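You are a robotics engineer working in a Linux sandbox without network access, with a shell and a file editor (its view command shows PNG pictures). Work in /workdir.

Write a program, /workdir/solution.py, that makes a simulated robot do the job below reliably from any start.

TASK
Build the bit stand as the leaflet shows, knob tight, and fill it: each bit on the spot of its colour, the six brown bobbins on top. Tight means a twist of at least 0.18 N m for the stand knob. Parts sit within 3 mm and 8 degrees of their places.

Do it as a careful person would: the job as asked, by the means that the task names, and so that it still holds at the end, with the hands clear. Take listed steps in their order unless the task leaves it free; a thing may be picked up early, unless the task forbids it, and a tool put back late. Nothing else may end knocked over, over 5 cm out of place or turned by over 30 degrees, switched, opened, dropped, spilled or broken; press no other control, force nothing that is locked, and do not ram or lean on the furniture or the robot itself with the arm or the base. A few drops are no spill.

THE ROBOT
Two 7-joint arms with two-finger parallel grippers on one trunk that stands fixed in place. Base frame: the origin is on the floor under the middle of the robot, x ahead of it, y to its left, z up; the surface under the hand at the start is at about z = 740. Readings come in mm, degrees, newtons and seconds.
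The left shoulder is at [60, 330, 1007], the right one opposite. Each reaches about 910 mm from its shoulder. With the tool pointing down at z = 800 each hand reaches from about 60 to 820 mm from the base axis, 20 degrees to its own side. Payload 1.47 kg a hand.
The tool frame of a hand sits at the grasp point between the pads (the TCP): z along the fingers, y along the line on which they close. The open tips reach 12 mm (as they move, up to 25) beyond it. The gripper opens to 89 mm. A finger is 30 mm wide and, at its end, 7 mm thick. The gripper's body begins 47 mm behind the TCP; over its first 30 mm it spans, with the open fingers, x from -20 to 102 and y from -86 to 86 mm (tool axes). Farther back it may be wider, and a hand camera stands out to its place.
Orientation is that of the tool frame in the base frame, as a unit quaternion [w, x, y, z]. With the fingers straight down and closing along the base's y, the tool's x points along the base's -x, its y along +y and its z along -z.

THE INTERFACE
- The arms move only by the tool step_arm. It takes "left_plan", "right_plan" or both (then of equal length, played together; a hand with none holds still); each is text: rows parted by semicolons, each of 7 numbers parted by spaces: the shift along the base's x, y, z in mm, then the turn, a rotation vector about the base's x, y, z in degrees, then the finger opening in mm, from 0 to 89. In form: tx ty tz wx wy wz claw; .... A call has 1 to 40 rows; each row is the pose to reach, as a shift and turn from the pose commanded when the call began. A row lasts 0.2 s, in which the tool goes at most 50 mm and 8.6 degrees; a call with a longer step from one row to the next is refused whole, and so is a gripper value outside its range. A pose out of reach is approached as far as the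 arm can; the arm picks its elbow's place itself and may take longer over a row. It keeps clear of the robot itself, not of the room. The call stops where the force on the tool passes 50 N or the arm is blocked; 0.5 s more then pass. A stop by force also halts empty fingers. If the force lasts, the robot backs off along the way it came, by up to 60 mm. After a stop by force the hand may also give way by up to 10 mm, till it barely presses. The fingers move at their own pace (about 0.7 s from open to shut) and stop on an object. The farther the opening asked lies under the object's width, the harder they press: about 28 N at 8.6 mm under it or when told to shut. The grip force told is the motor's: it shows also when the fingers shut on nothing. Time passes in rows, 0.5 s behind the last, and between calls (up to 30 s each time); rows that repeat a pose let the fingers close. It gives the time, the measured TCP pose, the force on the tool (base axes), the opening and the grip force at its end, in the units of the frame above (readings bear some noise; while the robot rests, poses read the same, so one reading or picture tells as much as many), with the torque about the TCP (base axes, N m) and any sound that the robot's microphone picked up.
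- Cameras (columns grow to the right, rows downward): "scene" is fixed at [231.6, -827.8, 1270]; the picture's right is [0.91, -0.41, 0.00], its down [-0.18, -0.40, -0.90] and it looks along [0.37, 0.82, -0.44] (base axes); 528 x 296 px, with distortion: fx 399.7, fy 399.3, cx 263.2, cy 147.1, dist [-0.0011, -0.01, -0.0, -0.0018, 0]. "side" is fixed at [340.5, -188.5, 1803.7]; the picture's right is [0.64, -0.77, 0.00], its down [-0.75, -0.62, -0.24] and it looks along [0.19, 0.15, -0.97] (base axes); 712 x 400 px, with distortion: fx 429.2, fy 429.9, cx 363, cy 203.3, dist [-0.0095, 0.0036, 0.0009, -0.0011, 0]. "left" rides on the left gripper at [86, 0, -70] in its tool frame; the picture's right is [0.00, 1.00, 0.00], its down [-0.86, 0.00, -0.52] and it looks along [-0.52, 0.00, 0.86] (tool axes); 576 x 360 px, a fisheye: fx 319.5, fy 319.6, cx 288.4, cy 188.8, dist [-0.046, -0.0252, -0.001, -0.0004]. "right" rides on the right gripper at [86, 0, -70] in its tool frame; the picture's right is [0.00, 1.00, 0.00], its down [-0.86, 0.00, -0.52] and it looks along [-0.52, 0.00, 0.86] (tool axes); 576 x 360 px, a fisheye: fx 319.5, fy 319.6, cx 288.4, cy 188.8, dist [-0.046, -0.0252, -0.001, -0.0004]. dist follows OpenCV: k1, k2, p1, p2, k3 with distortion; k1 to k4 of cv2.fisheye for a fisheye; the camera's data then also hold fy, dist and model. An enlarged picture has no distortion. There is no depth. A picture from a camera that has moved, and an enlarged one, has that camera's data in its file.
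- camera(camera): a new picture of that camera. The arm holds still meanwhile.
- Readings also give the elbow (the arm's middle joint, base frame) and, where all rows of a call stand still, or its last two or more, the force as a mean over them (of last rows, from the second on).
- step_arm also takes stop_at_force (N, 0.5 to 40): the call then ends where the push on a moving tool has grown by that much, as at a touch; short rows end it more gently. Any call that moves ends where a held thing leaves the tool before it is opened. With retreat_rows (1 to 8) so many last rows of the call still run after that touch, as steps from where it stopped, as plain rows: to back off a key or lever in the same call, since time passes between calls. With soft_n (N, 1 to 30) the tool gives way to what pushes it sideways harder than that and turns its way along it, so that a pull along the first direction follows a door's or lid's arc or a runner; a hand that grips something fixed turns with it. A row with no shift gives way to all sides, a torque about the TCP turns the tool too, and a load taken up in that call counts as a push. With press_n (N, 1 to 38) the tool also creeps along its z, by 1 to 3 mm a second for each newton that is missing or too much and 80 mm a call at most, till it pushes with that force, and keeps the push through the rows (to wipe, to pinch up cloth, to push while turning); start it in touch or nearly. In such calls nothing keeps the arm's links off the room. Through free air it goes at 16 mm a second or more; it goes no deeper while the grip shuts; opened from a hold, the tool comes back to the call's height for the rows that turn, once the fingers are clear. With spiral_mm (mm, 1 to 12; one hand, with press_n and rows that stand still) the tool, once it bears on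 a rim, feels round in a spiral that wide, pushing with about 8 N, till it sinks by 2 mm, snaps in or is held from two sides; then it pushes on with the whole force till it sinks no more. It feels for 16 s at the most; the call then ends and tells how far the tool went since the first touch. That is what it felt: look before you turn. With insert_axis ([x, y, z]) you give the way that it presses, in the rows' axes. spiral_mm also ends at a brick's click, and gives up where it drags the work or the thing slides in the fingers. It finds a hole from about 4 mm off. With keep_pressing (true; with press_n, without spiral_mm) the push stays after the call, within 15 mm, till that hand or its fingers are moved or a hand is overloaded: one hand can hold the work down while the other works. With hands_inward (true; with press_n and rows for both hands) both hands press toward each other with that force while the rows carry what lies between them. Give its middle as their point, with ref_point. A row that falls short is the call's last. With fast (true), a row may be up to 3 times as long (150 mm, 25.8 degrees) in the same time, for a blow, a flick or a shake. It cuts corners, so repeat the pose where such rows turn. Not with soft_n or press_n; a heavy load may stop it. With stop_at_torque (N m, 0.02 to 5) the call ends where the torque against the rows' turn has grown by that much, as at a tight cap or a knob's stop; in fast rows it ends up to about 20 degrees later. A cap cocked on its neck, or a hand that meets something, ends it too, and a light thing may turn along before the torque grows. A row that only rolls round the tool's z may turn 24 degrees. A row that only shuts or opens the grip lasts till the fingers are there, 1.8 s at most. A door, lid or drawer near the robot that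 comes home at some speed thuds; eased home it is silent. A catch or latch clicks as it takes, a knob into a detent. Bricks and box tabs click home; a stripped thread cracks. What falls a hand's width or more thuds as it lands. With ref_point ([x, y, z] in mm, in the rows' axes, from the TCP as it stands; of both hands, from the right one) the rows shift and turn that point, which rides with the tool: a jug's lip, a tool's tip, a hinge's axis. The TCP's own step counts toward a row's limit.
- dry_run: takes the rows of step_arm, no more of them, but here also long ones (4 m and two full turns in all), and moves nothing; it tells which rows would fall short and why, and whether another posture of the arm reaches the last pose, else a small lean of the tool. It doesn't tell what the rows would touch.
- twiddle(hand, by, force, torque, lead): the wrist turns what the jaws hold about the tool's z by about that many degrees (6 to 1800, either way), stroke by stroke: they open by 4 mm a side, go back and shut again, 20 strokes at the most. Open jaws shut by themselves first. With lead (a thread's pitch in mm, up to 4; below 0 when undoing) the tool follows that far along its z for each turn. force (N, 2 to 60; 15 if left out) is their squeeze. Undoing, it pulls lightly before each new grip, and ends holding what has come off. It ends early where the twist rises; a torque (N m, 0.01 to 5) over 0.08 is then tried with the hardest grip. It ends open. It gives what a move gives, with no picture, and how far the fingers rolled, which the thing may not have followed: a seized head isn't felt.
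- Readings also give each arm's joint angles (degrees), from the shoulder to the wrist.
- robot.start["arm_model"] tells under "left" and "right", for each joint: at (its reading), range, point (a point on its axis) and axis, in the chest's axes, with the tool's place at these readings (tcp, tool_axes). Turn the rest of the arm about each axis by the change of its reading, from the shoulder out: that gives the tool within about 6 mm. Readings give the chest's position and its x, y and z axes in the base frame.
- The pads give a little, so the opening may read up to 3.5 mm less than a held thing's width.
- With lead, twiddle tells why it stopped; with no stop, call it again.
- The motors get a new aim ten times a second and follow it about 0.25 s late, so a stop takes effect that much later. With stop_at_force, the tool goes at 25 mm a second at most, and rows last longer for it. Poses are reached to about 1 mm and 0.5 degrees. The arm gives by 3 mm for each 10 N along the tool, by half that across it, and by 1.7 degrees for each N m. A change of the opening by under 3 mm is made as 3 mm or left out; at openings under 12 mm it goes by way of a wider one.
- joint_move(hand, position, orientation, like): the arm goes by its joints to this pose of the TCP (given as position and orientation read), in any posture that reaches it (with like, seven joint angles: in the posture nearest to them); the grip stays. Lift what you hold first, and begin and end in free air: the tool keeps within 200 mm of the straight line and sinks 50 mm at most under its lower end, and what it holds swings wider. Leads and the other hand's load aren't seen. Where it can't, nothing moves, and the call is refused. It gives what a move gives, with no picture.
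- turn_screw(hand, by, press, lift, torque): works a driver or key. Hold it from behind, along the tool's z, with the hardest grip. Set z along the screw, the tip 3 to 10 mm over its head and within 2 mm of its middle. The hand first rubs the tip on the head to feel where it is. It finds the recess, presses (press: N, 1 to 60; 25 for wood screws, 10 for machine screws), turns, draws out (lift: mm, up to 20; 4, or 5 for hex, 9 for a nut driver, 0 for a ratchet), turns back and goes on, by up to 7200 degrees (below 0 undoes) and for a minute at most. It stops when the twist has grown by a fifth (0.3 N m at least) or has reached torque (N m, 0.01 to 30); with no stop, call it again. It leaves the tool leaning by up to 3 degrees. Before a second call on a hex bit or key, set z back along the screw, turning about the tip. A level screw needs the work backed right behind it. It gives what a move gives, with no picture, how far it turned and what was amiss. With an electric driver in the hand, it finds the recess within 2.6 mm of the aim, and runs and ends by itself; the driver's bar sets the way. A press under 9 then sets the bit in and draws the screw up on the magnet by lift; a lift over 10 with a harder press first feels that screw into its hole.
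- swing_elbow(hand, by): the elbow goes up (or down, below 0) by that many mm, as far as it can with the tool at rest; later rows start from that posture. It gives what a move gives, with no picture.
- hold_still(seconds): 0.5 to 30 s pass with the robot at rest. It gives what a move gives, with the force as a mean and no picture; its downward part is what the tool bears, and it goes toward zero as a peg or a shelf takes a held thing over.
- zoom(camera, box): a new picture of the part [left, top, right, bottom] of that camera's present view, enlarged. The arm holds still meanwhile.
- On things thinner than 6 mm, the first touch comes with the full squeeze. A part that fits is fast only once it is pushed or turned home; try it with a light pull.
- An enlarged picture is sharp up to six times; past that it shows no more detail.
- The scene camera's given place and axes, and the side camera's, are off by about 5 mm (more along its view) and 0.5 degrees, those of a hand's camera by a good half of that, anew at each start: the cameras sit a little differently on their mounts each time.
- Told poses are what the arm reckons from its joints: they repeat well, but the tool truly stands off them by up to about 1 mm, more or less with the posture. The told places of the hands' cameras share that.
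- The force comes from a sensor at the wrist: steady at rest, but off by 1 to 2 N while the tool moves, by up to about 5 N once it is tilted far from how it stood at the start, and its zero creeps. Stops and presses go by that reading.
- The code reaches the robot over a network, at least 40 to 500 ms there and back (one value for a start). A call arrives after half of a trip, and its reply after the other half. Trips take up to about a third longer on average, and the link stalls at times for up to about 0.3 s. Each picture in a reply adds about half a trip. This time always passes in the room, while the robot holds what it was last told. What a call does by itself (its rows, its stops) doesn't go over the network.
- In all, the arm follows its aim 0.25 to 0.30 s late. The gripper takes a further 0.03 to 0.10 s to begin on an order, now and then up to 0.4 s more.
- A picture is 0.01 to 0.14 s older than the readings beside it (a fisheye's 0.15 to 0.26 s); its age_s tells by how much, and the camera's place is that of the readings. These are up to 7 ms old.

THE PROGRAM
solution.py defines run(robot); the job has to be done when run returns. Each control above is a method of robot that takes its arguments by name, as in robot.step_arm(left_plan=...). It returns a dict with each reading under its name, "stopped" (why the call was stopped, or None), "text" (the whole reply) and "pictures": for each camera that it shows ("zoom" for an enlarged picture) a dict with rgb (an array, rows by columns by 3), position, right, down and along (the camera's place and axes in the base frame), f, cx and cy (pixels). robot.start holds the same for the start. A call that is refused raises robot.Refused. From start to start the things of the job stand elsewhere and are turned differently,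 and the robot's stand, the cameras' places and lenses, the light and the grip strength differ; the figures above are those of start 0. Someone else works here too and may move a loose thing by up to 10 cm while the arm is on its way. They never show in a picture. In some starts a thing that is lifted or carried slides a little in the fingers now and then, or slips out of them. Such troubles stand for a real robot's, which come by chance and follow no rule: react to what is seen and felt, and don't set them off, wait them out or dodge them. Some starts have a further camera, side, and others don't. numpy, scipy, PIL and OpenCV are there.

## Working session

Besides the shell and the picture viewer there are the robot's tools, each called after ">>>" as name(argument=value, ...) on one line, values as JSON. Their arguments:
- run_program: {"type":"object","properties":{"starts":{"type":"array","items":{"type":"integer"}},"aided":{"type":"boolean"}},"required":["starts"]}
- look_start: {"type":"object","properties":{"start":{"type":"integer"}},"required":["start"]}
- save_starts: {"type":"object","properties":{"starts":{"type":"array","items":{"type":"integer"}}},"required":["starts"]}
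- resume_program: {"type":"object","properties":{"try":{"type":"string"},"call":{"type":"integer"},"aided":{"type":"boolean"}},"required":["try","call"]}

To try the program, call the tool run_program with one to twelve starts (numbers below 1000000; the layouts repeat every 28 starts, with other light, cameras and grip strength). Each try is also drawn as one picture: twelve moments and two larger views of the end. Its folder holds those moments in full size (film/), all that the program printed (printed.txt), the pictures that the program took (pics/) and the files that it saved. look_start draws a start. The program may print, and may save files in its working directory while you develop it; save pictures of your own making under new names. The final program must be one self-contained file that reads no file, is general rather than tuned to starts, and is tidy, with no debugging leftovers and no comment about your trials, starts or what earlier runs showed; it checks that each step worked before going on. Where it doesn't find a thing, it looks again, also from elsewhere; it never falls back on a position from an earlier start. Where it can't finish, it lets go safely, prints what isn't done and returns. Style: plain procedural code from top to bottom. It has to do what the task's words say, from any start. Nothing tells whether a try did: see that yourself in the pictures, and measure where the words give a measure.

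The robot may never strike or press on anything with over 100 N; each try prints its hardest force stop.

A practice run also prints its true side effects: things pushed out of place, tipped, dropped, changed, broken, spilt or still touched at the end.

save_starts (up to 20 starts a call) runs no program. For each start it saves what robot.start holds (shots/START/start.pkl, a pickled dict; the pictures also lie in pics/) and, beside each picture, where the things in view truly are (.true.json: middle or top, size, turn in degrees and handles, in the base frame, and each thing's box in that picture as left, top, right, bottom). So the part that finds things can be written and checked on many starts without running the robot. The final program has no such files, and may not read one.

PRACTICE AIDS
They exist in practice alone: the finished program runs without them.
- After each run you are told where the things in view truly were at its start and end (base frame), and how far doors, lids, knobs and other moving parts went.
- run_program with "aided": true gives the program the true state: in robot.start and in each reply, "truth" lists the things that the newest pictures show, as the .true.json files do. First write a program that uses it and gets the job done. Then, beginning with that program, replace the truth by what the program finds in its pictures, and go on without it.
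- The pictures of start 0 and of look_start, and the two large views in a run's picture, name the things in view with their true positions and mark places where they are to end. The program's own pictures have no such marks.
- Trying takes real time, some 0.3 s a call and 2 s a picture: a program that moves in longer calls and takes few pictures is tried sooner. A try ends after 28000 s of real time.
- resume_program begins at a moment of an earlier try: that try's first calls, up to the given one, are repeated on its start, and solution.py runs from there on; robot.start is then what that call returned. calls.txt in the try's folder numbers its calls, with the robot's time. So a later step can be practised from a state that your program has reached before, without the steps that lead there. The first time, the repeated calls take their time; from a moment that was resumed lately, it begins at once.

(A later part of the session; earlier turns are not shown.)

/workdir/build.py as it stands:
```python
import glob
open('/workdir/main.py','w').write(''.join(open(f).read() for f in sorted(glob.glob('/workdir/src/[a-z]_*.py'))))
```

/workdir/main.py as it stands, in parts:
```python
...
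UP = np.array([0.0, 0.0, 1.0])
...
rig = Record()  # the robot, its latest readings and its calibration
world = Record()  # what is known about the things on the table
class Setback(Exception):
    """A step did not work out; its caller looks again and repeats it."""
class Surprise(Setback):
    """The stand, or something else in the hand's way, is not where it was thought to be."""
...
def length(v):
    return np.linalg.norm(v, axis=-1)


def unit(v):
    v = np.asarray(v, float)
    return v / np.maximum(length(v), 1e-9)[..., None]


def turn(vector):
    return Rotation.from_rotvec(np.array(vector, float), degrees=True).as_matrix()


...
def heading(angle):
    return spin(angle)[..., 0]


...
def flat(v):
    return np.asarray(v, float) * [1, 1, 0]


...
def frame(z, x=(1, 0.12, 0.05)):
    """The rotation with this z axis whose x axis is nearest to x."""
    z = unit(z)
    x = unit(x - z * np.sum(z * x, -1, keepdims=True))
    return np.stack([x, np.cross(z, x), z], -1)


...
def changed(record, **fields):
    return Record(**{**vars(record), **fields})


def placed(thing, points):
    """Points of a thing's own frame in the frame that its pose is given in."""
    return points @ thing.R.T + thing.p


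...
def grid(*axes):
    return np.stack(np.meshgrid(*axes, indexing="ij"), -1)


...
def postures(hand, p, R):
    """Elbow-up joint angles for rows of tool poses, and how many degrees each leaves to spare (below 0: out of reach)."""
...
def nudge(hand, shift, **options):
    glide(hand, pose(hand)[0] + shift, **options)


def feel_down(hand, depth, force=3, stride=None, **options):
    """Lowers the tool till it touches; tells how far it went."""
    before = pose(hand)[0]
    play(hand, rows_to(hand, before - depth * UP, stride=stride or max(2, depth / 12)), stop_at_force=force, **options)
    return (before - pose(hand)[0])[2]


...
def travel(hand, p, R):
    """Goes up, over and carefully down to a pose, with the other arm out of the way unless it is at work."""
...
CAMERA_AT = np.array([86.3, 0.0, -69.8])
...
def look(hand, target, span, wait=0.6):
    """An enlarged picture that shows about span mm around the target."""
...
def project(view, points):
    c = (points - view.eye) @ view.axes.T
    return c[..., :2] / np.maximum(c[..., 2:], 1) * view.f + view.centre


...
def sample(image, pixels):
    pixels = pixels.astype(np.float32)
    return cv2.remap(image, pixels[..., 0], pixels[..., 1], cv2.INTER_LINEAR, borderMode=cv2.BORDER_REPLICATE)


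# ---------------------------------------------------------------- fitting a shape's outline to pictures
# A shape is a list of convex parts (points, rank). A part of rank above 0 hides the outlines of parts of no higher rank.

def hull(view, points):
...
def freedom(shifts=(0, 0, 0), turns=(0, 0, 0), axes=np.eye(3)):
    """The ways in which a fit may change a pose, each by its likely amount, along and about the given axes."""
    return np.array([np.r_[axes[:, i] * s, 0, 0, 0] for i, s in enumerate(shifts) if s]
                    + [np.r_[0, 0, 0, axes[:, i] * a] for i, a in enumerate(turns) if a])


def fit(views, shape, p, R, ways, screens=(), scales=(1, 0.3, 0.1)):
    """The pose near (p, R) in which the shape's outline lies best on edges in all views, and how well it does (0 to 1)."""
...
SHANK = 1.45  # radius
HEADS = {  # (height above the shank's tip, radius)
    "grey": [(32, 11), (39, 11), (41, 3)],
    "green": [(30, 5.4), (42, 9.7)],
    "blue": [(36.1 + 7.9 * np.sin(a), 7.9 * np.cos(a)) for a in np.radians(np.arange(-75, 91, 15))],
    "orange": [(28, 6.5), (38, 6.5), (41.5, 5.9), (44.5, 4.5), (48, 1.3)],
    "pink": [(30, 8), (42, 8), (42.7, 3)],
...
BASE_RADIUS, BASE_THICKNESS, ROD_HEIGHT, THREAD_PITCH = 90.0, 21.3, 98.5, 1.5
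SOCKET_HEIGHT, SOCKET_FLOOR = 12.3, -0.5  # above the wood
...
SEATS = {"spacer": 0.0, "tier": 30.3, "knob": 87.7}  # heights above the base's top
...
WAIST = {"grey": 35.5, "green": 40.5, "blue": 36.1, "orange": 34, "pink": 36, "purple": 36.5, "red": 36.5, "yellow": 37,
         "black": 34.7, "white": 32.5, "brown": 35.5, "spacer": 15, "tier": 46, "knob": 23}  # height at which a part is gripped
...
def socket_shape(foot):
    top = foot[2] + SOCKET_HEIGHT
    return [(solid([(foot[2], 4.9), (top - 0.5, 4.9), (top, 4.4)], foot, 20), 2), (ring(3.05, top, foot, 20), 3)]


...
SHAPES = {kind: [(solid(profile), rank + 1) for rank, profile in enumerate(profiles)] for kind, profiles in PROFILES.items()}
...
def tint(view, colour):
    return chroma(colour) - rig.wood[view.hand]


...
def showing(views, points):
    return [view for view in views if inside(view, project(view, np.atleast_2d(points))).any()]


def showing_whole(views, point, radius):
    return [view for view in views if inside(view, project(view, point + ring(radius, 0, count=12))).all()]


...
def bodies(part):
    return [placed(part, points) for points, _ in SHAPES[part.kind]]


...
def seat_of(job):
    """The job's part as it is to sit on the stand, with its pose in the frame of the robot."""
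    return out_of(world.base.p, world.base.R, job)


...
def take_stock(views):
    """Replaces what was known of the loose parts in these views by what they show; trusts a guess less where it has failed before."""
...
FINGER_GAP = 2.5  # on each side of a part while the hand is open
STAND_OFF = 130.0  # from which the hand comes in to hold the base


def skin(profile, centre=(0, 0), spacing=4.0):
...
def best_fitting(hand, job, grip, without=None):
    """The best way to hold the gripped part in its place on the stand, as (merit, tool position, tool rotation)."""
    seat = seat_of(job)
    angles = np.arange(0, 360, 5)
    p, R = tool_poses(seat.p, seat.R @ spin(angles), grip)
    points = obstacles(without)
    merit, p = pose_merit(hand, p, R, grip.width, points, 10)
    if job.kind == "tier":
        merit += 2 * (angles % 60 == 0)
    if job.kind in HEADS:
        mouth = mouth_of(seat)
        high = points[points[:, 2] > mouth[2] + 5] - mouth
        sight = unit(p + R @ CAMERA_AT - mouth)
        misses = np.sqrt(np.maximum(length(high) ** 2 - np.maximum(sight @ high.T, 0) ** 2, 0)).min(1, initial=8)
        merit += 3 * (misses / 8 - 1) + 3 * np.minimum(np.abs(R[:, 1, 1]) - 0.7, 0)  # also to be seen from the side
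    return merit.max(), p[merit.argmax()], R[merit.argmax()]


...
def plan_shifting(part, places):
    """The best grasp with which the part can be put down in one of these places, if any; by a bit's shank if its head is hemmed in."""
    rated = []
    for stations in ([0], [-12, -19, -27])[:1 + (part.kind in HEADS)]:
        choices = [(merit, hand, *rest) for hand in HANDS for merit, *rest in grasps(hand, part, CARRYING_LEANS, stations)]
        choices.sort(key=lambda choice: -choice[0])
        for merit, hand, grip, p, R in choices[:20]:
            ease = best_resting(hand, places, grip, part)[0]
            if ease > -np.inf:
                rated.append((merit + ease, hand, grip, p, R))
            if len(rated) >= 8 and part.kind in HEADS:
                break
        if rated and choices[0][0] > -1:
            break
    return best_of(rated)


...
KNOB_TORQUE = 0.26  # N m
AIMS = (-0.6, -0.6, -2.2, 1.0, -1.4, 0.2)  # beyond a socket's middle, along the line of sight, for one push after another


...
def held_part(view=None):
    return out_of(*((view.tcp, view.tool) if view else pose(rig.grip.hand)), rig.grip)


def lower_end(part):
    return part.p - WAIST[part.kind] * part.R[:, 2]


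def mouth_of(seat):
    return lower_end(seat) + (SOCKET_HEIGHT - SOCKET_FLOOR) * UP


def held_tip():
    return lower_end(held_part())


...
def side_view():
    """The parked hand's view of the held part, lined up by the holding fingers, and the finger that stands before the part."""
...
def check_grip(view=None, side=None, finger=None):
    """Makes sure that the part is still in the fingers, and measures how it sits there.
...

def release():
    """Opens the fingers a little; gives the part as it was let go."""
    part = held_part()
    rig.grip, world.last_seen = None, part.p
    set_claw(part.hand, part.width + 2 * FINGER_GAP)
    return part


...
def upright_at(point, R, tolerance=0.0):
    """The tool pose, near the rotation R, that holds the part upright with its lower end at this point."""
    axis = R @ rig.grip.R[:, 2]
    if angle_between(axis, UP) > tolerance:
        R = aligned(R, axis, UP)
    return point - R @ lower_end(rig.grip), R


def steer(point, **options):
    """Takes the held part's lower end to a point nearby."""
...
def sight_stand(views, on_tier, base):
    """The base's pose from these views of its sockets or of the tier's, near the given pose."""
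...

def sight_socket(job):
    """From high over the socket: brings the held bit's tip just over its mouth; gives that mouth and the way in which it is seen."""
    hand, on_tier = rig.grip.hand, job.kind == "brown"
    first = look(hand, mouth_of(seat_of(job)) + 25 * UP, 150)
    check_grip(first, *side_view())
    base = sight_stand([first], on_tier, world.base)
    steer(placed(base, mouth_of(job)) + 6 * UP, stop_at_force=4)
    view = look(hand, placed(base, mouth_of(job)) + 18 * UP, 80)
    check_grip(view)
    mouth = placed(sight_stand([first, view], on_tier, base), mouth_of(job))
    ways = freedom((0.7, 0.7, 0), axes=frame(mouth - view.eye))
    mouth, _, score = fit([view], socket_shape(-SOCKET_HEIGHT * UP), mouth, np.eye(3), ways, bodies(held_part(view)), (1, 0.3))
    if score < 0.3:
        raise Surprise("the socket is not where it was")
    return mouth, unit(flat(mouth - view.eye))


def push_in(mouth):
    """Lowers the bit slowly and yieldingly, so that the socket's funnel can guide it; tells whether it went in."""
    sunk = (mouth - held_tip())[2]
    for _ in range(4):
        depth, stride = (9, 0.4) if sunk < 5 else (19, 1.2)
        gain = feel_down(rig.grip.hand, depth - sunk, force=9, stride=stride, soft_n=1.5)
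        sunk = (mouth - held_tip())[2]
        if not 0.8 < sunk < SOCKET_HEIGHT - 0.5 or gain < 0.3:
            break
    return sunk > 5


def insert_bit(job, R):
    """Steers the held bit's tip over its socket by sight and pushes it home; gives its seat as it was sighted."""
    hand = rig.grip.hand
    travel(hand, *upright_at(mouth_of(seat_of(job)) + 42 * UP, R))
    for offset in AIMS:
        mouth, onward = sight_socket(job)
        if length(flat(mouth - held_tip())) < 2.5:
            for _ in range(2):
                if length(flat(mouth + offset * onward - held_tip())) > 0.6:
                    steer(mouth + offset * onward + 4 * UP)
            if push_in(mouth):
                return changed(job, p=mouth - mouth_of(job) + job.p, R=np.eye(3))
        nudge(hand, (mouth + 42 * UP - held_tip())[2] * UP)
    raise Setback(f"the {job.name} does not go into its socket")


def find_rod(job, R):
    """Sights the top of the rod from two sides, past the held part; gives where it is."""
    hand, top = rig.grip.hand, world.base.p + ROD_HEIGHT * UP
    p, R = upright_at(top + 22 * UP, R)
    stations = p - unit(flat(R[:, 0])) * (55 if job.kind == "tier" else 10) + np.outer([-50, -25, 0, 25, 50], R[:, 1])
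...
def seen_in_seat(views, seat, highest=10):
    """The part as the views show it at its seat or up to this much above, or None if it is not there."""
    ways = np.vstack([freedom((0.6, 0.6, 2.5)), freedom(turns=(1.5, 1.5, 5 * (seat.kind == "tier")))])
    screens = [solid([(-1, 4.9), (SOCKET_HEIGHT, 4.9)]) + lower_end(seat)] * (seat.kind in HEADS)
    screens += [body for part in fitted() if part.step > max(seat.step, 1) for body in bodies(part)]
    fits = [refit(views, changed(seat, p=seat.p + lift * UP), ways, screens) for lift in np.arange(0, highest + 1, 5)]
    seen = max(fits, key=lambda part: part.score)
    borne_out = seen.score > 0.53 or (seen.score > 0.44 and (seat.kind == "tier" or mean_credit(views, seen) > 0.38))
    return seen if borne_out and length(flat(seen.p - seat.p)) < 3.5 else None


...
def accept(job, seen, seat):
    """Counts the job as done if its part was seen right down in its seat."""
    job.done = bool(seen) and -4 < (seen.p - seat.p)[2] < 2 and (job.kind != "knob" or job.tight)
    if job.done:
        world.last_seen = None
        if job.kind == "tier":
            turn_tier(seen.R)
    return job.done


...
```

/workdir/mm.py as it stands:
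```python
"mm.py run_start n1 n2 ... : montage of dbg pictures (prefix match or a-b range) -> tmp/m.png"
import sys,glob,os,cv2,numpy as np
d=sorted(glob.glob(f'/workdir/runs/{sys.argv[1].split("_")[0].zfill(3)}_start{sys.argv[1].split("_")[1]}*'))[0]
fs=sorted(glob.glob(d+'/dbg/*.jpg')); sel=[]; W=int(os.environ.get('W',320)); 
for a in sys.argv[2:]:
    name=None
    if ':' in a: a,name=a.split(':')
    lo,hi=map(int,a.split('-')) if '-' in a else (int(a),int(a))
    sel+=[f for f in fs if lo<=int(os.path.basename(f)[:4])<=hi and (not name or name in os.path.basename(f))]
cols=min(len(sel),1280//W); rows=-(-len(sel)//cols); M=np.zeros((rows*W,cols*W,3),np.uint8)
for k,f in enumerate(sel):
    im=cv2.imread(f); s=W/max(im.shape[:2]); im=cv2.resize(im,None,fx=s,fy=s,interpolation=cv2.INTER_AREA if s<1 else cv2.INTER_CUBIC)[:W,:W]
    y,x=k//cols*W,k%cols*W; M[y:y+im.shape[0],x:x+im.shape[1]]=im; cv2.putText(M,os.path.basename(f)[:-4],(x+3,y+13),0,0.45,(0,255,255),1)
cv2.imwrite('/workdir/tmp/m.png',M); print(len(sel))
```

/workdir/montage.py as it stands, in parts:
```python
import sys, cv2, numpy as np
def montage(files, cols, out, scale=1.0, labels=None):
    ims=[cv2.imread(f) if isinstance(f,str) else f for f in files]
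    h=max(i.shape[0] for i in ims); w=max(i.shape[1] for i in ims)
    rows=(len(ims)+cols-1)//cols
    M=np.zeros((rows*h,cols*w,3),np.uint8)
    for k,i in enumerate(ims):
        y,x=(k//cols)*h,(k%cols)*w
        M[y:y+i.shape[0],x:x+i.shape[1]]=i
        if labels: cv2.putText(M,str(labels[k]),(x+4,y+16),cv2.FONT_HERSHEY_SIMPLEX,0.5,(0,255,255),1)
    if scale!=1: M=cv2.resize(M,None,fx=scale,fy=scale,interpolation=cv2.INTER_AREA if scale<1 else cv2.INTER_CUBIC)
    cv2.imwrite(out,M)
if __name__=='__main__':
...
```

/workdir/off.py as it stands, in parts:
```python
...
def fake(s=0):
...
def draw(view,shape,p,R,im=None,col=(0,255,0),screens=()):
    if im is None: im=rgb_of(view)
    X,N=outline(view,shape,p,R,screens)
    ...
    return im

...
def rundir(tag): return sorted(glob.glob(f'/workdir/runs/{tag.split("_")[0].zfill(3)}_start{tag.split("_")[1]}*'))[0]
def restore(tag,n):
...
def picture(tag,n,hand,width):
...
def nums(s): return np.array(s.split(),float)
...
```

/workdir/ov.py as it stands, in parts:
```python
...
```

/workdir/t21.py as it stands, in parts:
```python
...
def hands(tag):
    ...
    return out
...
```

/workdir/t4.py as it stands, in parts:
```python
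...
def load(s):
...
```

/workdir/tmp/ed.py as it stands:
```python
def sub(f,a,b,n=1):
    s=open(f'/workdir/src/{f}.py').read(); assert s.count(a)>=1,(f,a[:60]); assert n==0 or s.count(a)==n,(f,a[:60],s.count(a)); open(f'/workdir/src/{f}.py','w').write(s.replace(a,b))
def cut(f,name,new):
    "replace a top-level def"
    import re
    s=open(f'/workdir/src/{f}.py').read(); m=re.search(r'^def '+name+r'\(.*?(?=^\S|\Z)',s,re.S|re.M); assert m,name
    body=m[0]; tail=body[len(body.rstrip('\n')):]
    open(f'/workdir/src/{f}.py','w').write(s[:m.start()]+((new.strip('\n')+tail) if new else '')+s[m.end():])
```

```bash
cd /workdir/tmp; cat > e1.py <<'E'
from ed import *
sub('g_plan',"if rated and choices[0][0] > -1:","if rated and choices and choices[0][0] > -1:")
sub('g_plan','''    if job.kind == "tier":
        merit += 2 * (angles % 60 == 0)
''','''    lift = ROD_HEIGHT - SEATS[job.kind] + 20 if job.kind in SEATS else SOCKET_HEIGHT + SIGHTING
    merit -= 5 * (postures(hand, p + lift * UP, R)[1] < 3)
    if job.kind == "tier":
        merit += 2 * (angles % 60 == 0)
''')
sub('g_plan','''STAND_OFF = 130.0  # from which the hand comes in to hold the base
''','''STAND_OFF = 130.0  # from which the hand comes in to hold the base
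SIGHTING = 42.0  # height of a bit's tip over its socket when that is first sighted
''')
sub('h_act','''AIMS = (-0.6, -0.6, -2.2, 1.0, -1.4, 0.2)  # beyond a socket's middle, along the line of sight, for one push after another
''','''AIMS = (-0.6, -0.6, -0.6, -2.0, 0.8, -1.3, 0.1)  # beyond a socket's middle, along the line of sight, for one push after another
''')
sub('h_act','''def release():''','''def sight_tip(views):
    """Finds the end of the held bit's shank by the edges that two views have in common there, and tilts the grip to suit."""
    grip, ends = rig.grip, np.arange(-3, 3.01, 0.1)

    def clarity(spots, normals):
        marks = []
        for view in views:
            part = held_part(view)
            axes = frame(lower_end(part) - view.eye, -part.R[:, 2])[:, :2].T
            points = lower_end(part) + (spots + ends[:, None, None] * [1, 0]) @ axes
            jump = length(np.subtract(*(colours(view, points + step * normals @ axes) for step in (0.3, -0.3))))
            marks.append(jump / (jump + 0.1))
        return np.sqrt(np.prod(marks, 0))

    def flanks(start, end):
        left, right = (clarity(np.linspace([start, k * SHANK], [end, k * SHANK], 9), np.array([0, k])).mean(1) for k in (-1, 1))
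        return np.sqrt(left * right)
    around = heading(np.arange(-60, 61, 20))[:, :2]
    cap = np.exp(np.log(clarity(1.4 * around - [1.15, 0], around) + 0.03).mean(1))
    merit = cap + flanks(-2.6, -1) - 0.6 * flanks(0.6, 2.2) - 0.015 * ends ** 2
    surplus, sight = ends[merit.argmax()], unit(lower_end(grip) - CAMERA_AT)
    if merit.max() > 1.05 and abs(surplus) > 0.35:
        tilt = np.degrees(surplus / WAIST[grip.kind] / max(-sight @ grip.R[:, 2], 0.4))
        rig.grip = changed(grip, R=turn(tilt * unit(np.cross(grip.R[:, 2], sight))) @ grip.R)


def release():''')
cut('h_act','sight_socket','''
def sight_mouth(view, mouth):
    """A socket's mouth as the view shows it near the given place, or None."""
    ways = freedom((0.7, 0.7, 0), axes=frame(mouth - view.eye))
    mouth, _, score = fit([view], socket_shape(-SOCKET_HEIGHT * UP), mouth, np.eye(3), ways, bodies(held_part(view)), (1, 0.3))
    return mouth if score > 0.3 else None


def sight_socket(job):
    """From high over the socket: brings the held bit's tip just over its mouth; gives that mouth and the way in which it is seen."""
    hand, on_tier = rig.grip.hand, job.kind == "brown"
    first = look(hand, mouth_of(seat_of(job)) + 25 * UP, 150)
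    check_grip(first, *side_view())
    base = sight_stand([first], on_tier, world.base)
    steer(placed(base, mouth_of(job)) + 6 * UP, stop_at_force=4)
    view = look(hand, placed(base, mouth_of(job)) + 18 * UP, 80)
    check_grip(view)
    sight_tip([first, view])
    mouth = sight_mouth(view, placed(sight_stand([first, view], on_tier, base), mouth_of(job)))
    if mouth is None:
        raise Surprise("the socket is not where it was")
    return mouth, (mouth - view.eye) / length(flat(mouth - view.eye))
''')
cut('h_act','push_in','''
def push_in(mouth):
    """Lowers the bit slowly and yieldingly, so that the socket's funnel can guide it; tells how far its tip got below the mouth."""
    sunk = (mouth - held_tip())[2]
    for _ in range(4):
        depth, stride = (9, 0.4) if sunk < 5 else (19, 1.2)
        gain = feel_down(rig.grip.hand, depth - sunk, force=9, stride=stride, soft_n=1.5)
        sunk = (mouth - held_tip())[2]
        if not 0.8 < sunk < SOCKET_HEIGHT - 0.5 or gain < 0.3:
            break
    return sunk


def beside_socket(mouth):
    """Whether the held bit is seen to pass behind the socket's far rim or before its brass wall."""
    view = look(rig.grip.hand, mouth, 50)
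    mouth = sight_mouth(view, mouth)
    if mouth is None:
        return False
    sight = (mouth - view.eye) / length(flat(mouth - view.eye))

    def strips(asides, heights):
        return colours(view, mouth + grid(asides, heights) @ np.array([np.cross(UP, sight), UP]))
    rim = np.arange(-1.5 * sight[2], 0.5 - 4.9 * sight[2], 0.1)
    crossing = length((strips([-0.4, 0, 0.4], rim + 0.25) - strips([-0.4, 0, 0.4], rim - 0.25)).mean(0)).max()
    left, middle, right = tint(view, strips([-2.8, 0, 2.8], np.arange(-8, -3.4, 0.5)))[..., 1].mean(1)
    return min(left, right) < -0.35 and (crossing > 0.35 or middle > min(left, right) + 0.35)
''')
cut('h_act','insert_bit','''
def insert_bit(job, R):
    """Steers the held bit's tip over its socket by sight and pushes it home; gives its seat as it was sighted.
    After a miss, the height at which the tip struck tells how far it is off along the line of sight."""
    hand, amends = rig.grip.hand, 0.0
    travel(hand, *upright_at(mouth_of(seat_of(job)) + SIGHTING * UP, R))
    for aim in AIMS:
        mouth, sight = sight_socket(job)
        if length(flat(mouth - held_tip())) < 2.5:
            for _ in range(2):
                if length(flat(mouth + (aim + amends) * sight - held_tip())) > 0.6:
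                    steer(mouth + (aim + amends) * flat(sight) + 4 * UP)
            sunk = push_in(mouth)
            if sunk > 5 and not beside_socket(mouth):
                return changed(job, p=mouth - mouth_of(job) + job.p, R=np.eye(3))
            surplus = sunk - SOCKET_HEIGHT * (sunk > 5)
            amends = np.clip(surplus / -sight[2], -2.5, 2.5) * (abs(surplus) < 2.2)
        nudge(hand, (mouth + SIGHTING * UP - held_tip())[2] * UP)
    raise Setback(f"the {job.name} does not go into its socket")
''')
sub('h_act',"return seen if borne_out and length(flat(seen.p - seat.p)) < 3.5 else None","return seen if borne_out and length(flat(seen.p - seat.p)) < 3 and seen.p[2] > seat.p[2] - 4 else None")
sub('h_act',"job.done = bool(seen) and -4 < (seen.p - seat.p)[2] < 2 and","job.done = bool(seen) and seen.p[2] < seat.p[2] + 2 and")
sub('c_eye','''

# ---------------------------------------------------------------- fitting a shape''','''

def colours(view, points):
    """The colours seen at a table of points."""
    return sample(view.image, project(view, points))


# ---------------------------------------------------------------- fitting a shape''')
E
python e1.py; cd ..; python build.py; grep -n "colours" main.py | head -30; cat > t39.py <<'E'
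from off import *
D=pickle.load(open('tmp/mouths.pkl','rb')); last=None; n=[0,0,0]
for e,res in D:
    if e['tag']!=last: fake(int(e['tag'].split('_')[1])); restore(e['tag'],100); last=e['tag']
    for k,(v,mo,sc) in enumerate(res):
        M.look=lambda *a:v; M.sight_mouth=lambda v,m:m; rig.grip=Record(hand='left')
        b=beside_socket(mo); n[k]+=b
        if k==1 and b or k==0 and not b: print(k,e['tag'],e['n'],e['second']['kind'])
print(n,len(D))
E
python t39.py
```

```text
376:def colours(view, points):
377:    """The colours seen at a table of points."""
591:def colours_at(views, points):
639:    """Finds the base by its rim and spots, with its top near this height; their colours tell how it is turned."""
643:    seen = {i: colours_at(views, p + R @ foot + ring(11, 0)) for i, foot in enumerate(BASE_SOCKETS) if views}
730:def likeness(view, kind, colours):
731:    """How well (0 to 1) colours of this view suit a kind of part."""
734:    light = colours.mean(-1) - view.level
735:    return np.exp(-0.5 * (length(tint(view, colours) - TINTS[kind]) / spread) ** 4) * (light > darkest) * (light < lightest)
985:    rig.wood[hand] = rig.wood[hand] + np.median(colours_at([mounted(view) for view, _ in marks], base.p + ring(35, 0)), 0)
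1546:            jump = length(np.subtract(*(colours(view, points + step * normals @ axes) for step in (0.3, -0.3))))
1702:        return colours(view, mouth + grid(asides, heights) @ np.array([np.cross(UP, sight), UP]))
0 21_0 548 white
1 21_1 96 grey
0 21_1 332 orange
0 21_1 930 brown
0 21_10 597 white
0 21_10 1136 brown
1 21_13 448 red
0 21_13 616 white
0 21_13 999 brown
0 21_13 1186 brown
1 21_3 962 brown
0 21_4 568 white
1 21_4 981 brown
0 21_6 688 white
1 21_6 1000 brown
0 21_9 840 brown
[np.int64(150), np.int64(5), 0] 161
```

```bash
cd /workdir/tmp; cat > e2.py <<'E'
from ed import *
sub('c_eye','def colours(view, points):','def seen_at(view, points):')
sub('h_act','colours(view, ','seen_at(view, ',2)
sub('h_act','crossing > 0.35','crossing > 0.33')
E
python e2.py; cd ..; python build.py; python ov.py 21 7 11 | cut -c1-1500; ls t*.py -t | head -20 | tr '\n' ' '; cat t9.py | head -40; W=420 python mm.py 21_7 125 128 157; cp tmp/m.png tmp/m1.png;  W=420 python mm.py 21_11 772 775 807; python -c "
import cv2,numpy as np
cv2.imwrite('/workdir/tmp/m.png',np.vstack([cv2.imread('/workdir/tmp/m1.png'),cv2.imread('/workdir/tmp/m.png')]))"
```

```text
021_start7  grey@67@91 [right arm was stopped on its way]@114 [no loose grey part is in sight]@195 [no loose grey part is in sight] green@262@286 blue@326 orange@361@385 pink@424@437 [pink part is not to be seen in the fingers]@462@488 grey@525 [no loose grey part is in sight]@629 [no loose grey part is in sight]@703 [no loose grey part is in sight]@758 [no loose grey part is in sight]@821 [no loose grey part is in sight]@902 [no loose grey part is in sight]@990 [no loose grey part is in sight]@1044 [no loose grey part is in sight]@1112 [no loose grey part is in sight]@1185 [no loose grey part is in sight] END calls 1265 real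 2438 cpu 316 

021_start11  grey@67 green@103 [no loose green part is in sight]@203 [no loose green part is in sight]@300 [no loose green part is in sight] blue@399@422 orange@458@482 pink@517@541 green@578 [no loose green part is in sight]@676 [no loose green part is in sight]@775 purple@843 red@879 yellow@915@939 black@986 white@1021@1048 spacer@1087 tier@1165 knob@1204 brown@1268@1291@1332@1370@1408@1432@1467 [list index out of range] END calls 1474 real 3230 cpu 218 

t39.py t38.py t37.py t36.py t35.py t34.py t33.py t32.py t31.py t30.py t29.py t28.py t26.py t27.py t25.py t24.py t23.py t22.py t21.py t20.py from t7 import *
import dev,sys
W=pickle.load(open('tmp/worlds.pkl','rb'))
def setup(s):
    vs=survey(s); vars(world).update(W[s][0]); rig.wood.update(W[s][1]); return vs,dd.load(s)['truth']
def show(vs,P,k=1.0):
    x,y=(880,420),(450,-480); im=mos(vs,755,k,x,y)
    uv=lambda p:(int((y[0]-p[1])*k),int((x[0]-p[0])*k))
    for p in P:
        c=(0,255,0) if p.score>.65 else (0,255,255) if p.score>.55 else (0,0,255)
        cv2.line(im,uv(p.p),uv(p.p-p.R[:,2]*WAIST[p.kind]),c,1); cv2.circle(im,uv(p.p),2,c,-1)
        cv2.putText(im,f'{p.kind[:3]}{p.score*100:.0f}',uv(p.p+[8,-8,0]),0,0.4,c,1)
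    return im
if __name__=='__main__':
  ims=[]
  for s in [int(a) for a in sys.argv[1:]] or dd.STARTS:
    vs,T=setup(s); t=time.time(); P=detect(vs); used=set(); o='%d %.1fs '%(s,time.time()-t)
    for t in T:
        if t['name'] in dev.NAME: k=dev.NAME[t['name']]; tip,R=dev.true_pose(t); g=tip+R[:,2]*WAIST[k]
        elif 'spacer' in t['name']: k='spacer'; g=np.array(t['centre']); R=dev.true_pose(t)[1]
        else: continue
        m=[(length(p.p-g),i) for i,p in enumerate(P) if p.kind==k and length(flat(p.p-g))<(40 if k=='purple' else 12)]
        if m: d,i=min(m); used.add(i); o+=f'{k[:3]} {P[i].score*100:.0f}/{d:.0f}/{np.degrees(length(P[i].R[:,2]-R[:,2])):.0f} '
        else: o+=f'MISS {k} {g.round()} '
    print(o,len(P)); ims.append(show(vs,P))
  montage(ims,2,'tmp/m.png')
3
3
```

View /workdir/tmp/m.png

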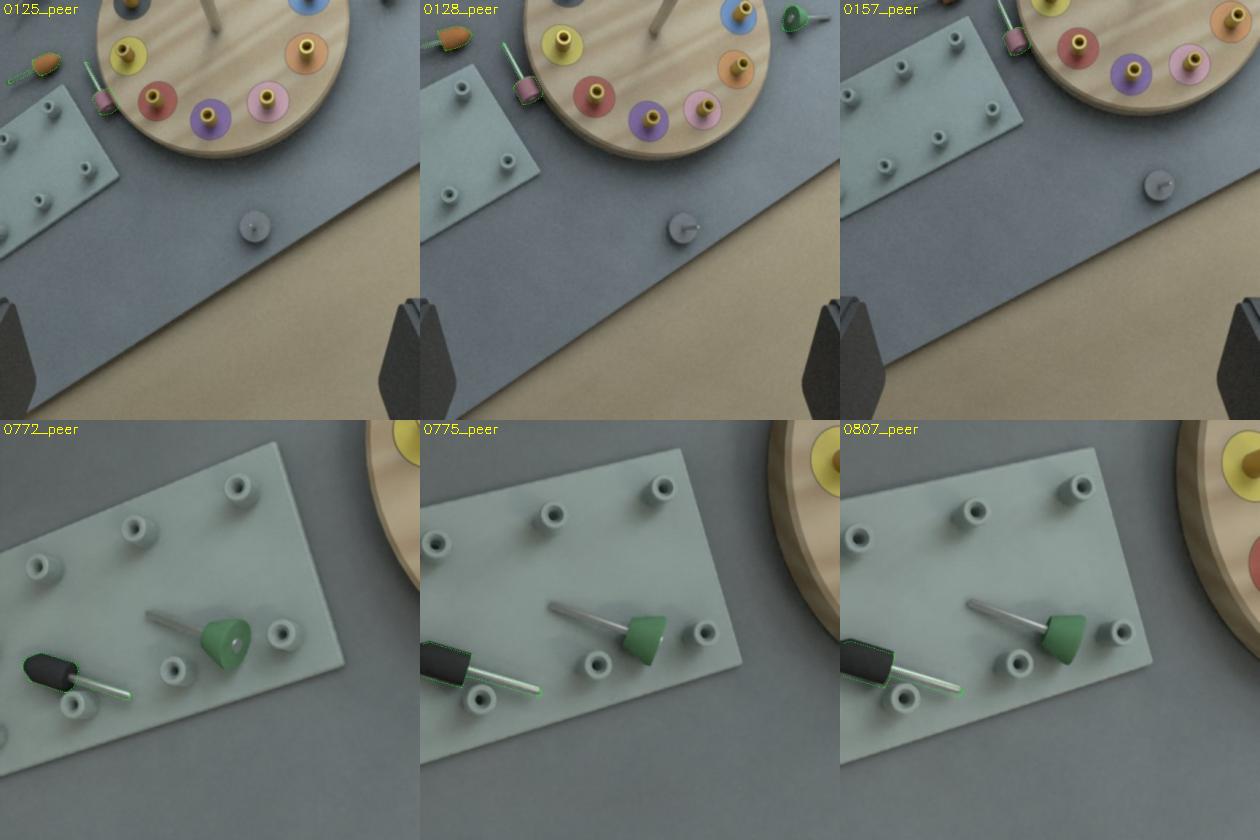

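```bash
cd /workdir; grep -l "detect(" t*.py | tr '\n' ' '; echo; cat t7.py; for f in t27.py t28.py t29.py t30.py; do echo "--- $f"; head -c 1500 $f; done; ls tmp/*.pkl -la; grep -h "stock" runs/021_start11/log.txt | grep -o "green[0-9]*@[0-9,-]*/[-0-9.]*" | tr '\n' ' '
```

```text
t20.py t21.py t24.py t9.py 
from off import *
import dd
cals=pickle.load(open('tmp/cals.pkl','rb'))
def survey(s):
    fake(s); out=[]
    for h in HANDS: rig.offset[h]=np.r_[cals[s,h][:3],np.degrees(cals[s,h][3:])]
    return [view_of(z,z['hand']) for z in dd.load(s)['survey']]
def mos(vs,z,k=1.0,x=(900,400),y=(470,-480)):
    G=grid(np.arange(x[0],x[1],-1/k),np.arange(y[0],y[1],-1/k),[z])[:,:,0]
    best=np.full(G.shape[:2],1e9); out=np.zeros(G.shape,np.uint8)
    for v in vs:
        uv=project(v,G); im=sample(rgb_of(v,0.6),uv); e=np.abs(uv-288).max(-1); m=(e<best)&(e<286); out[m]=im[m]; best[m]=e[m]
    return out
if __name__=='__main__':
    montage([mos(survey(s),749,0.85) for s in (1,5,7,9,12,13)],2,'tmp/m.png')
--- t27.py
from off import *
from t21 import hands
import os
ims=[]
for tag in ['17_0','18_1','17_2','17_3','17_5','17_7','17_9','20_12','20_3']:
    fake(int(tag.split('_')[1])); restore(tag,70); H=hands(tag)
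    ns=[int(f[:4]) for f in sorted(os.listdir(rundir(tag)+'/dbg')) if 'peer' in f and 20<int(f[:4])<50]
    vs=[picture(tag,n,*H[max(k for k in H if k<n)]) for n in ns]
    old=world.leaflet; find_leaflet(vs); L=world.leaflet
    print(tag,'leaflet in mat',(L.p-world.mat.p)@world.mat.R,wrap(azimuth(L.R[:,1])-azimuth(world.mat.R[:,1])).round(1),'old',(old.p-world.mat.p)@world.mat.R)
    col=table_map(vs,world.table,lambda v,im:np.exp(im)-12)
    paper = table_map(vs, world.table, lambda view, image: 1.0 * (tint(view, image) @ [-1, 1] > 0.17)[..., None])[..., 0] > 0.5
    im=np.clip((col[...,::-1]/255)**.6*255,0,255).astype(np.uint8).copy(); im[paper,0]=255
    for e in (-210,210):
        q=(L.p+e*L.R[:,1]-MAP[0,0])/CELL; cv2.circle(im,(int(q[1]),int(q[0])),4,(0,0,255),-1)
    ims.append(im[::-1,::-1][:150])
cv2.imwrite('tmp/m.png',np.vstack(ims))
--- t28.py
from off import *
from t21 import hands
import os
tag='17_2'
fake(2); restore(tag,70); H=hands(tag)
ns=[int(f[:4]) for f in sorted(os.listdir(rundir(tag)+'/dbg')) if 'peer' in f and 20<int(f[:4])<50]
find_leaflet([picture(tag,n,*H[max(k for k in H if k<n)]) for n in ns]); L=world.leaflet
restore(tag,1000); world.leaflet=L; world.doubt=0
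part=[p for p in world.parts if p.kind=='grey'][0]; print(part,(part.p-L.p)@L.R,(part.p-world.mat.p)@world.mat.R)
for kind,x in (('grey',None),('brown',7),('brown',12),('blue',8),('white',9)):
    if x:
        part.kind=kind; part.R=frame([0,1,0]); part.p=placed(world.mat,np.array([155+x,0,-9+girth(kind)/2]))
    for i in range(7):
        t=time.time(); g=plan_shifting(part,resting_places(part,HANDS))
        if g: print(kind,'GRASP',g[0],g[1].lean,g[1].station,g[1].p,g[2],g[3][:,2]); break
        s=plan_shove(part); print(kind,part.p,s and (s[0],s[1],s[2][:,2],s[2][:,1],s[3]),time.time()-t)
        if not s: print([(round(m,1),w,d) for m,w,d in ways_out(part,obstacles(part))]); break
        part.p=part.p+s[3]-8*unit(s[3])
--- t29.py
from off import *
from t21 import hands
import os
def share(views,part):
    z,r=PROFILES[part.kind][-1].T
    out=[]
    for v in views:
        pts=placed(part,np.vstack([ring(0.75*rr,zz,count=16) for zz,rr in zip(z,r) if rr>.6*r.max()]))
        px=project(v,pts); out.append(likeness(v,part.kind,sample(v.image,px[None]))[0][inside(v,px)].mean())
    return min(out)
for tag in ['17_2','17_7','17_9','17_0','17_3','17_5','15_0']:
    fake(int(tag.split('_')[1])); H=hands(tag)
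    L=open(rundir(tag)+'/log.txt').read()
    for a,b in sorted(set(re.findall(r'fit find_base n\[(\d+), (\d+)\]',L)))[-3:]:
        a,b=int(a),int(b); restore(tag,b+1)
        vs=[picture(tag,n,*H[max(k for k in H if k<n)]) for n in (a,b)]
        out=[]
        for job in world.jobs:
            seat=seat_of(job); highest = ROD_HEIGHT - SEATS[job.kind] if job.kind in SEATS else SOCKET_HEIGHT
            s=seen_in_seat(vs,seat,highest)
            if s and (job.kind!='brown' or job_of('tier').done): out.append(f"{job.kind[:3]}{'*' if job.done else ''}:"+f'{s.score*100:.0f}/{np.mean([credit(v,s.kind,s.p[None],s.R[None,:,2]) for v in vs])*100:.0f}/{share(vs,s)*100:.0f}')
        print(tag,a,' '.join(out))
--- t30.py
from off import *
from t21 import hands
for tag in ['17_2','17_7','17_9','17_0','17_3','17_5','15_0']:
    fake(int(tag.split('_')[1])); H=hands(tag); out=[]
    L=open(rundir(tag)+'/log.txt').read().split('\n'); name=None
    for i,l in enumerate(L):
        m=re.match(r'=== .* call (\d+)',l)
        if m: c=int(m[1])
        m=re.match(r'\s+seat (\w+) \(array',l)
        if m and 'step_arm' in L[i-1] and m[1]!='tier':
            n=int(re.match(r'\s+#(\d+)',L[i-1])[1])+2; restore(tag,c)
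            try: v=picture(tag,n,*H[n-2])
            except ValueError: continue
            best=None
            for job in world.jobs:
                if job.kind==m[1] and not job.done:
                    s=seen_in_seat([v],seat_of(job))
                    if s and (not best or s.score>best.score): best=s
            s=best
            out.append(m[1][:4]+(f':{s.score*100:.0f}/{credit(v,s.kind,s.p[None],s.R[None,:,2])[0]*100:.0f}' if s else ':-'))
    print(tag,' '.join(out))
-rw-r--r-- 1 agent agent      1477 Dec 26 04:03 tmp/cals.pkl
-rw-r--r-- 1 agent agent  63941903 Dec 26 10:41 tmp/cands.pkl
-rw-r--r-- 1 agent agent   5975318 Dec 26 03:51 tmp/grip.pkl
-rw-r--r-- 1 agent agent 118888998 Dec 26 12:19 tmp/mouths.pkl
-rw-r--r-- 1 agent agent    103494 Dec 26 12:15 tmp/pushes021.pkl
-rw-r--r-- 1 agent agent 438030968 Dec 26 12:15 tmp/pushviews.pkl
-rw-r--r-- 1 agent agent     91534 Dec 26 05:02 tmp/stock.pkl
-rw-r--r-- 1 agent agent     32874 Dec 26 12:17 tmp/tiprows.pkl
-rw-r--r-- 1 agent agent      9105 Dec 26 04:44 tmp/worlds.pkl
green58@594,164,762/0.2 green60@595,164,762/0.2 green56@594,164,762/0.2 green61@594,165,764/0.2 green64@597,167,758/-0.9 green57@594,164,762/0.2 green56@594,164,762/0.2 
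```

```bash
cd /workdir; cat t20.py; echo -----; cat t21.py; echo -----; cat t24.py; echo ----; cat dd.py
```

```text
from off import *
import sys
fake(2); restore('20_2',230)
def show(ns,hand='right',kinds={'grey'}):
    vs=[picture('20_2',n,hand,88.6) for n in ns]
    for v in vs: print('  hints',v.n,[ (along_ray(v,px,755).round()[:2]) for k,px in hints(v) if k in kinds])
    M.detect.__globals__
    for p in detect(vs,kinds):
        see=showing_whole(vs,p.p,18) or vs
        print(ns,p.kind,p.p,p.R[:,2],round(p.score,2),'credit',[credit(v,p.kind,p.p[None],p.R[None,:,2]).round(2) for v in see],'sheen',[shank_sheen(v,p.kind,p.p[None],p.R[None,:,2]).round(2) for v in see],'fit',round(refit(see,p,across_sight(see[0],p,.3,1)).score,2))
for ns in ([168],[162,165],[138,141],[153,156],[259,262],[265,268],[70,73]):
    try: show(ns,'left' if ns[0]==70 else 'right')
    except Exception as e: print(ns,e)
-----
from off import *
import sys,os
from multiprocessing import Pool
def hands(tag):
    "hand and width of every zoom call"
    out={}; h='left'; w={'l':89,'r':89}; last='l'
    for l in open(rundir(tag)+'/log.txt'):
        m=re.match(r'\s+#(\d+) \w+ ([lr])\S* .* w([\d.]+) g',l)
        if m: last=m[2]; w[last]=float(m[3]); out[int(m[1])]=({'l':'left','r':'right'}[last],w[last])
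    return out
def work(tag):
    fake(int(tag.split('_')[1])); H=hands(tag); res=[]
    ns=[int(f[:4]) for f in sorted(os.listdir(rundir(tag)+'/dbg')) if 'peer' in f and int(f[:4])>20]
    for n in ns[:70]:
        restore(tag,n); h,w=H[max(k for k in H if k<n)]
        v=picture(tag,n,h,w)
        for p in detect([v],set(TINTS)):
            shape=SHAPES[p.kind]; X,N=outline(v,shape,p.p,p.R)
            if len(X)<20: continue
            pr=edge_profiles(v,X,N,2); c=pr[:,pr.shape[1]//2-1:pr.shape[1]//2+2].max(1)
            u=project(v,p.p).astype(int); im=rgb_of(v); r=int(v.f*40/length(p.p-v.eye)); crop=cv2.getRectSubPix(draw(v,shape,p.p,p.R,im.copy()),(2*r,2*r),tuple(map(float,project(v,p.p-12*p.R[:,2]))))
            res.append(dict(tag=tag,n=n,kind=p.kind,p=p.p,R=p.R,score=p.score,c=c,X=(X-p.p)@p.R,crop=cv2.resize(crop,(100,100),interpolation=cv2.INTER_AREA),f=v.f))
    return res
if __name__=='__main__':
    tags=['17_0','17_2','17_3','17_5','17_7','17_9','20_2','20_12']
    with Pool(4) as P: R=sum(P.map(work,tags),[])
    pickle.dump(R,open('tmp/cands.pkl','wb')); print(len(R))
-----
from off import *
fake(9); restore('17_9',650)
for ns in ([652,655],[658,661]):
    vs=[picture('17_9',n,'right',88.6) for n in ns]
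    for v in vs:
        c=sample(v.image,project(v,np.array([543,-214,765.])+ring(7,0))[None])[0]
        print(tint(v,c).mean(0),(c.mean(-1)-v.level).round(2)[::3])
        print([(k,along_ray(v,px,760).round()) for k,px in hints(v) if k=='knob'])
    print([(p.kind,p.p,p.R[:,2],p.score) for p in detect(vs,{'knob'})])
----
import pickle,numpy as np,cv2
from montage import montage
STARTS=[0,1,3,5,7,9,12,13]
def load(s): return pickle.load(open(f'/workdir/runs/007_start{s}/data.pkl','rb'))
def bgr(z,g=0.75): return np.clip((z['rgb'][...,::-1]/255.)**g*255,0,255).astype(np.uint8).copy()
```

```bash
cd /workdir; cat > bench.py <<'E'
"detection benchmark: view sets of take_stock from run 021, with the places of parts that were then really picked"
from off import *
from t21 import hands
import os,sys
def sets(tag):
    L=open(rundir(tag)+'/log.txt').read().split('\n'); H=hands(tag); n=0; prev=0; out=[]; picks=[]; cur=None
    peers=[int(f[:4]) for f in sorted(os.listdir(rundir(tag)+'/dbg')) if 'peer' in f]
    for i,l in enumerate(L):
        m=re.match(r'\s+#(\d+)',l)
        if m: n=int(m[1])
        if l.startswith('===') or 'fit find_base' in l and prev: prev=max(prev,n+2*('fit' in l)) if prev else n
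        if l.startswith('   stock'):
            ns=[k for k in peers if (prev<k<=n+2 if prev else 20<k<50)]; prev=n+2
            if ns: out.append([(k,)+H[max(j for j in H if j<k)] for k in ns])
        m=re.match(r'\s+plan_fitting \S+ <kind=(\w+) p=\[(.*?)\] R=\[(.*?)\]',l)
        if m: cur=(m[1],nums(m[2]),nums(m[3]),n)
        if l.startswith('      grip') and cur: picks.append(cur); cur=None
    return out,picks
def work(tag):
    fake(int(tag.split('_')[1])); S,picks=sets(tag); res=[]
    for j,s in enumerate(S):
        if j and (j%3 or len(s)>2) and not (tag=='21_11' and s[0][0] in(772,804) or tag=='21_7' and s[0][0]==125): continue
        restore(tag,s[0][0]); vs=[picture(tag,*k) for k in s]
        if j==0:
            for job in world.jobs: job.done=False
            world.parts=[]
        world.misses=[]
        for p in take_stock(vs):
            true=any(k==p.kind and length(q-p.p)<7 and n>=s[0][0] for k,q,z,n in picks)
            v=(showing_whole(vs,p.p,18) or showing(vs,p.p) or vs)[0]; r=int(v.f*40/length(p.p-v.eye))
            crop=cv2.getRectSubPix(draw(v,SHAPES[p.kind],p.p,p.R),(2*r,2*r),tuple(map(float,project(v,p.p-12*p.R[:,2]))))
            res.append(dict(tag=tag,n=s[0][0],views=len(s),kind=p.kind,p=p.p,z=p.R[:,2],score=p.score,true=true,crop=cv2.resize(crop,(128,128),interpolation=cv2.INTER_AREA)))
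    return res
if __name__=='__main__':
    from multiprocessing import Pool
    t=time.time()
    with Pool(2) as P: R=sum(P.map(work,['21_%d'%s for s in (0,1,2,3,4,6,7,8,9,10,11,13)]),[])
    pickle.dump(R,open(f'tmp/bench_{sys.argv[1]}.pkl','wb')); print(len(R),time.time()-t)
    for k in list(HEADS)+list(SEATS):
        T=[r['score'] for r in R if r['kind']==k and r['true']]; F=sorted([r['score'] for r in R if r['kind']==k and not r['true']])[::-1]
        print(f'{k:7s} true {len(T):3d}',np.sort(T)[:5],np.median(T).round(2),' other',len(F),np.array(F[:9]))
E
python bench.py old
```

```text
611 260.59378242492676
grey    true  13 [0.57 0.7  0.71 0.74 0.74] 0.76  other 17 [0.62 0.62 0.62 0.6  0.55 0.55 0.52 0.51 0.49]
green   true  36 [0.47 0.48 0.49 0.49 0.5 ] 0.59  other 6 [0.49 0.47 0.47 0.47 0.45 0.45]
blue    true  18 [0.67 0.68 0.7  0.71 0.75] 0.79  other 0 []
orange  true  20 [0.72 0.73 0.73 0.74 0.74] 0.77  other 5 [0.49 0.49 0.49 0.46 0.46]
pink    true  22 [0.66 0.68 0.69 0.7  0.71] 0.76  other 9 [0.75 0.49 0.49 0.48 0.47 0.47 0.47 0.47 0.47]
purple  true  22 [0.62 0.69 0.72 0.72 0.74] 0.77  other 9 [0.76 0.74 0.72 0.56 0.52 0.51 0.51 0.48 0.46]
red     true  18 [0.76 0.78 0.78 0.79 0.81] 0.82  other 8 [0.79 0.75 0.73 0.7  0.7  0.66 0.56 0.55]
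yellow  true  23 [0.69 0.73 0.74 0.75 0.75] 0.78  other 15 [0.81 0.79 0.73 0.71 0.64 0.63 0.63 0.62 0.58]
black   true  31 [0.73 0.77 0.78 0.78 0.78] 0.79  other 31 [0.85 0.84 0.83 0.81 0.79 0.78 0.78 0.74 0.59]
white   true  24 [0.56 0.58 0.61 0.66 0.67] 0.75  other 34 [0.78 0.73 0.73 0.72 0.71 0.66 0.6  0.6  0.56]
brown   true 101 [0.6  0.6  0.6  0.62 0.62] 0.76  other 95 [0.83 0.82 0.82 0.81 0.8  0.8  0.8  0.8  0.8 ]
spacer  true  10 [0.53 0.53 0.58 0.58 0.59] 0.6  other 8 [0.73 0.71 0.7  0.67 0.66 0.65 0.64 0.59]
tier    true  13 [0.83 0.86 0.87 0.9  0.9 ] 0.91  other 5 [0.93 0.93 0.91 0.87 0.46]
knob    true  12 [0.65 0.68 0.69 0.7  0.72] 0.73  other 6 [0.76 0.75 0.74 0.71 0.7  0.69]
```

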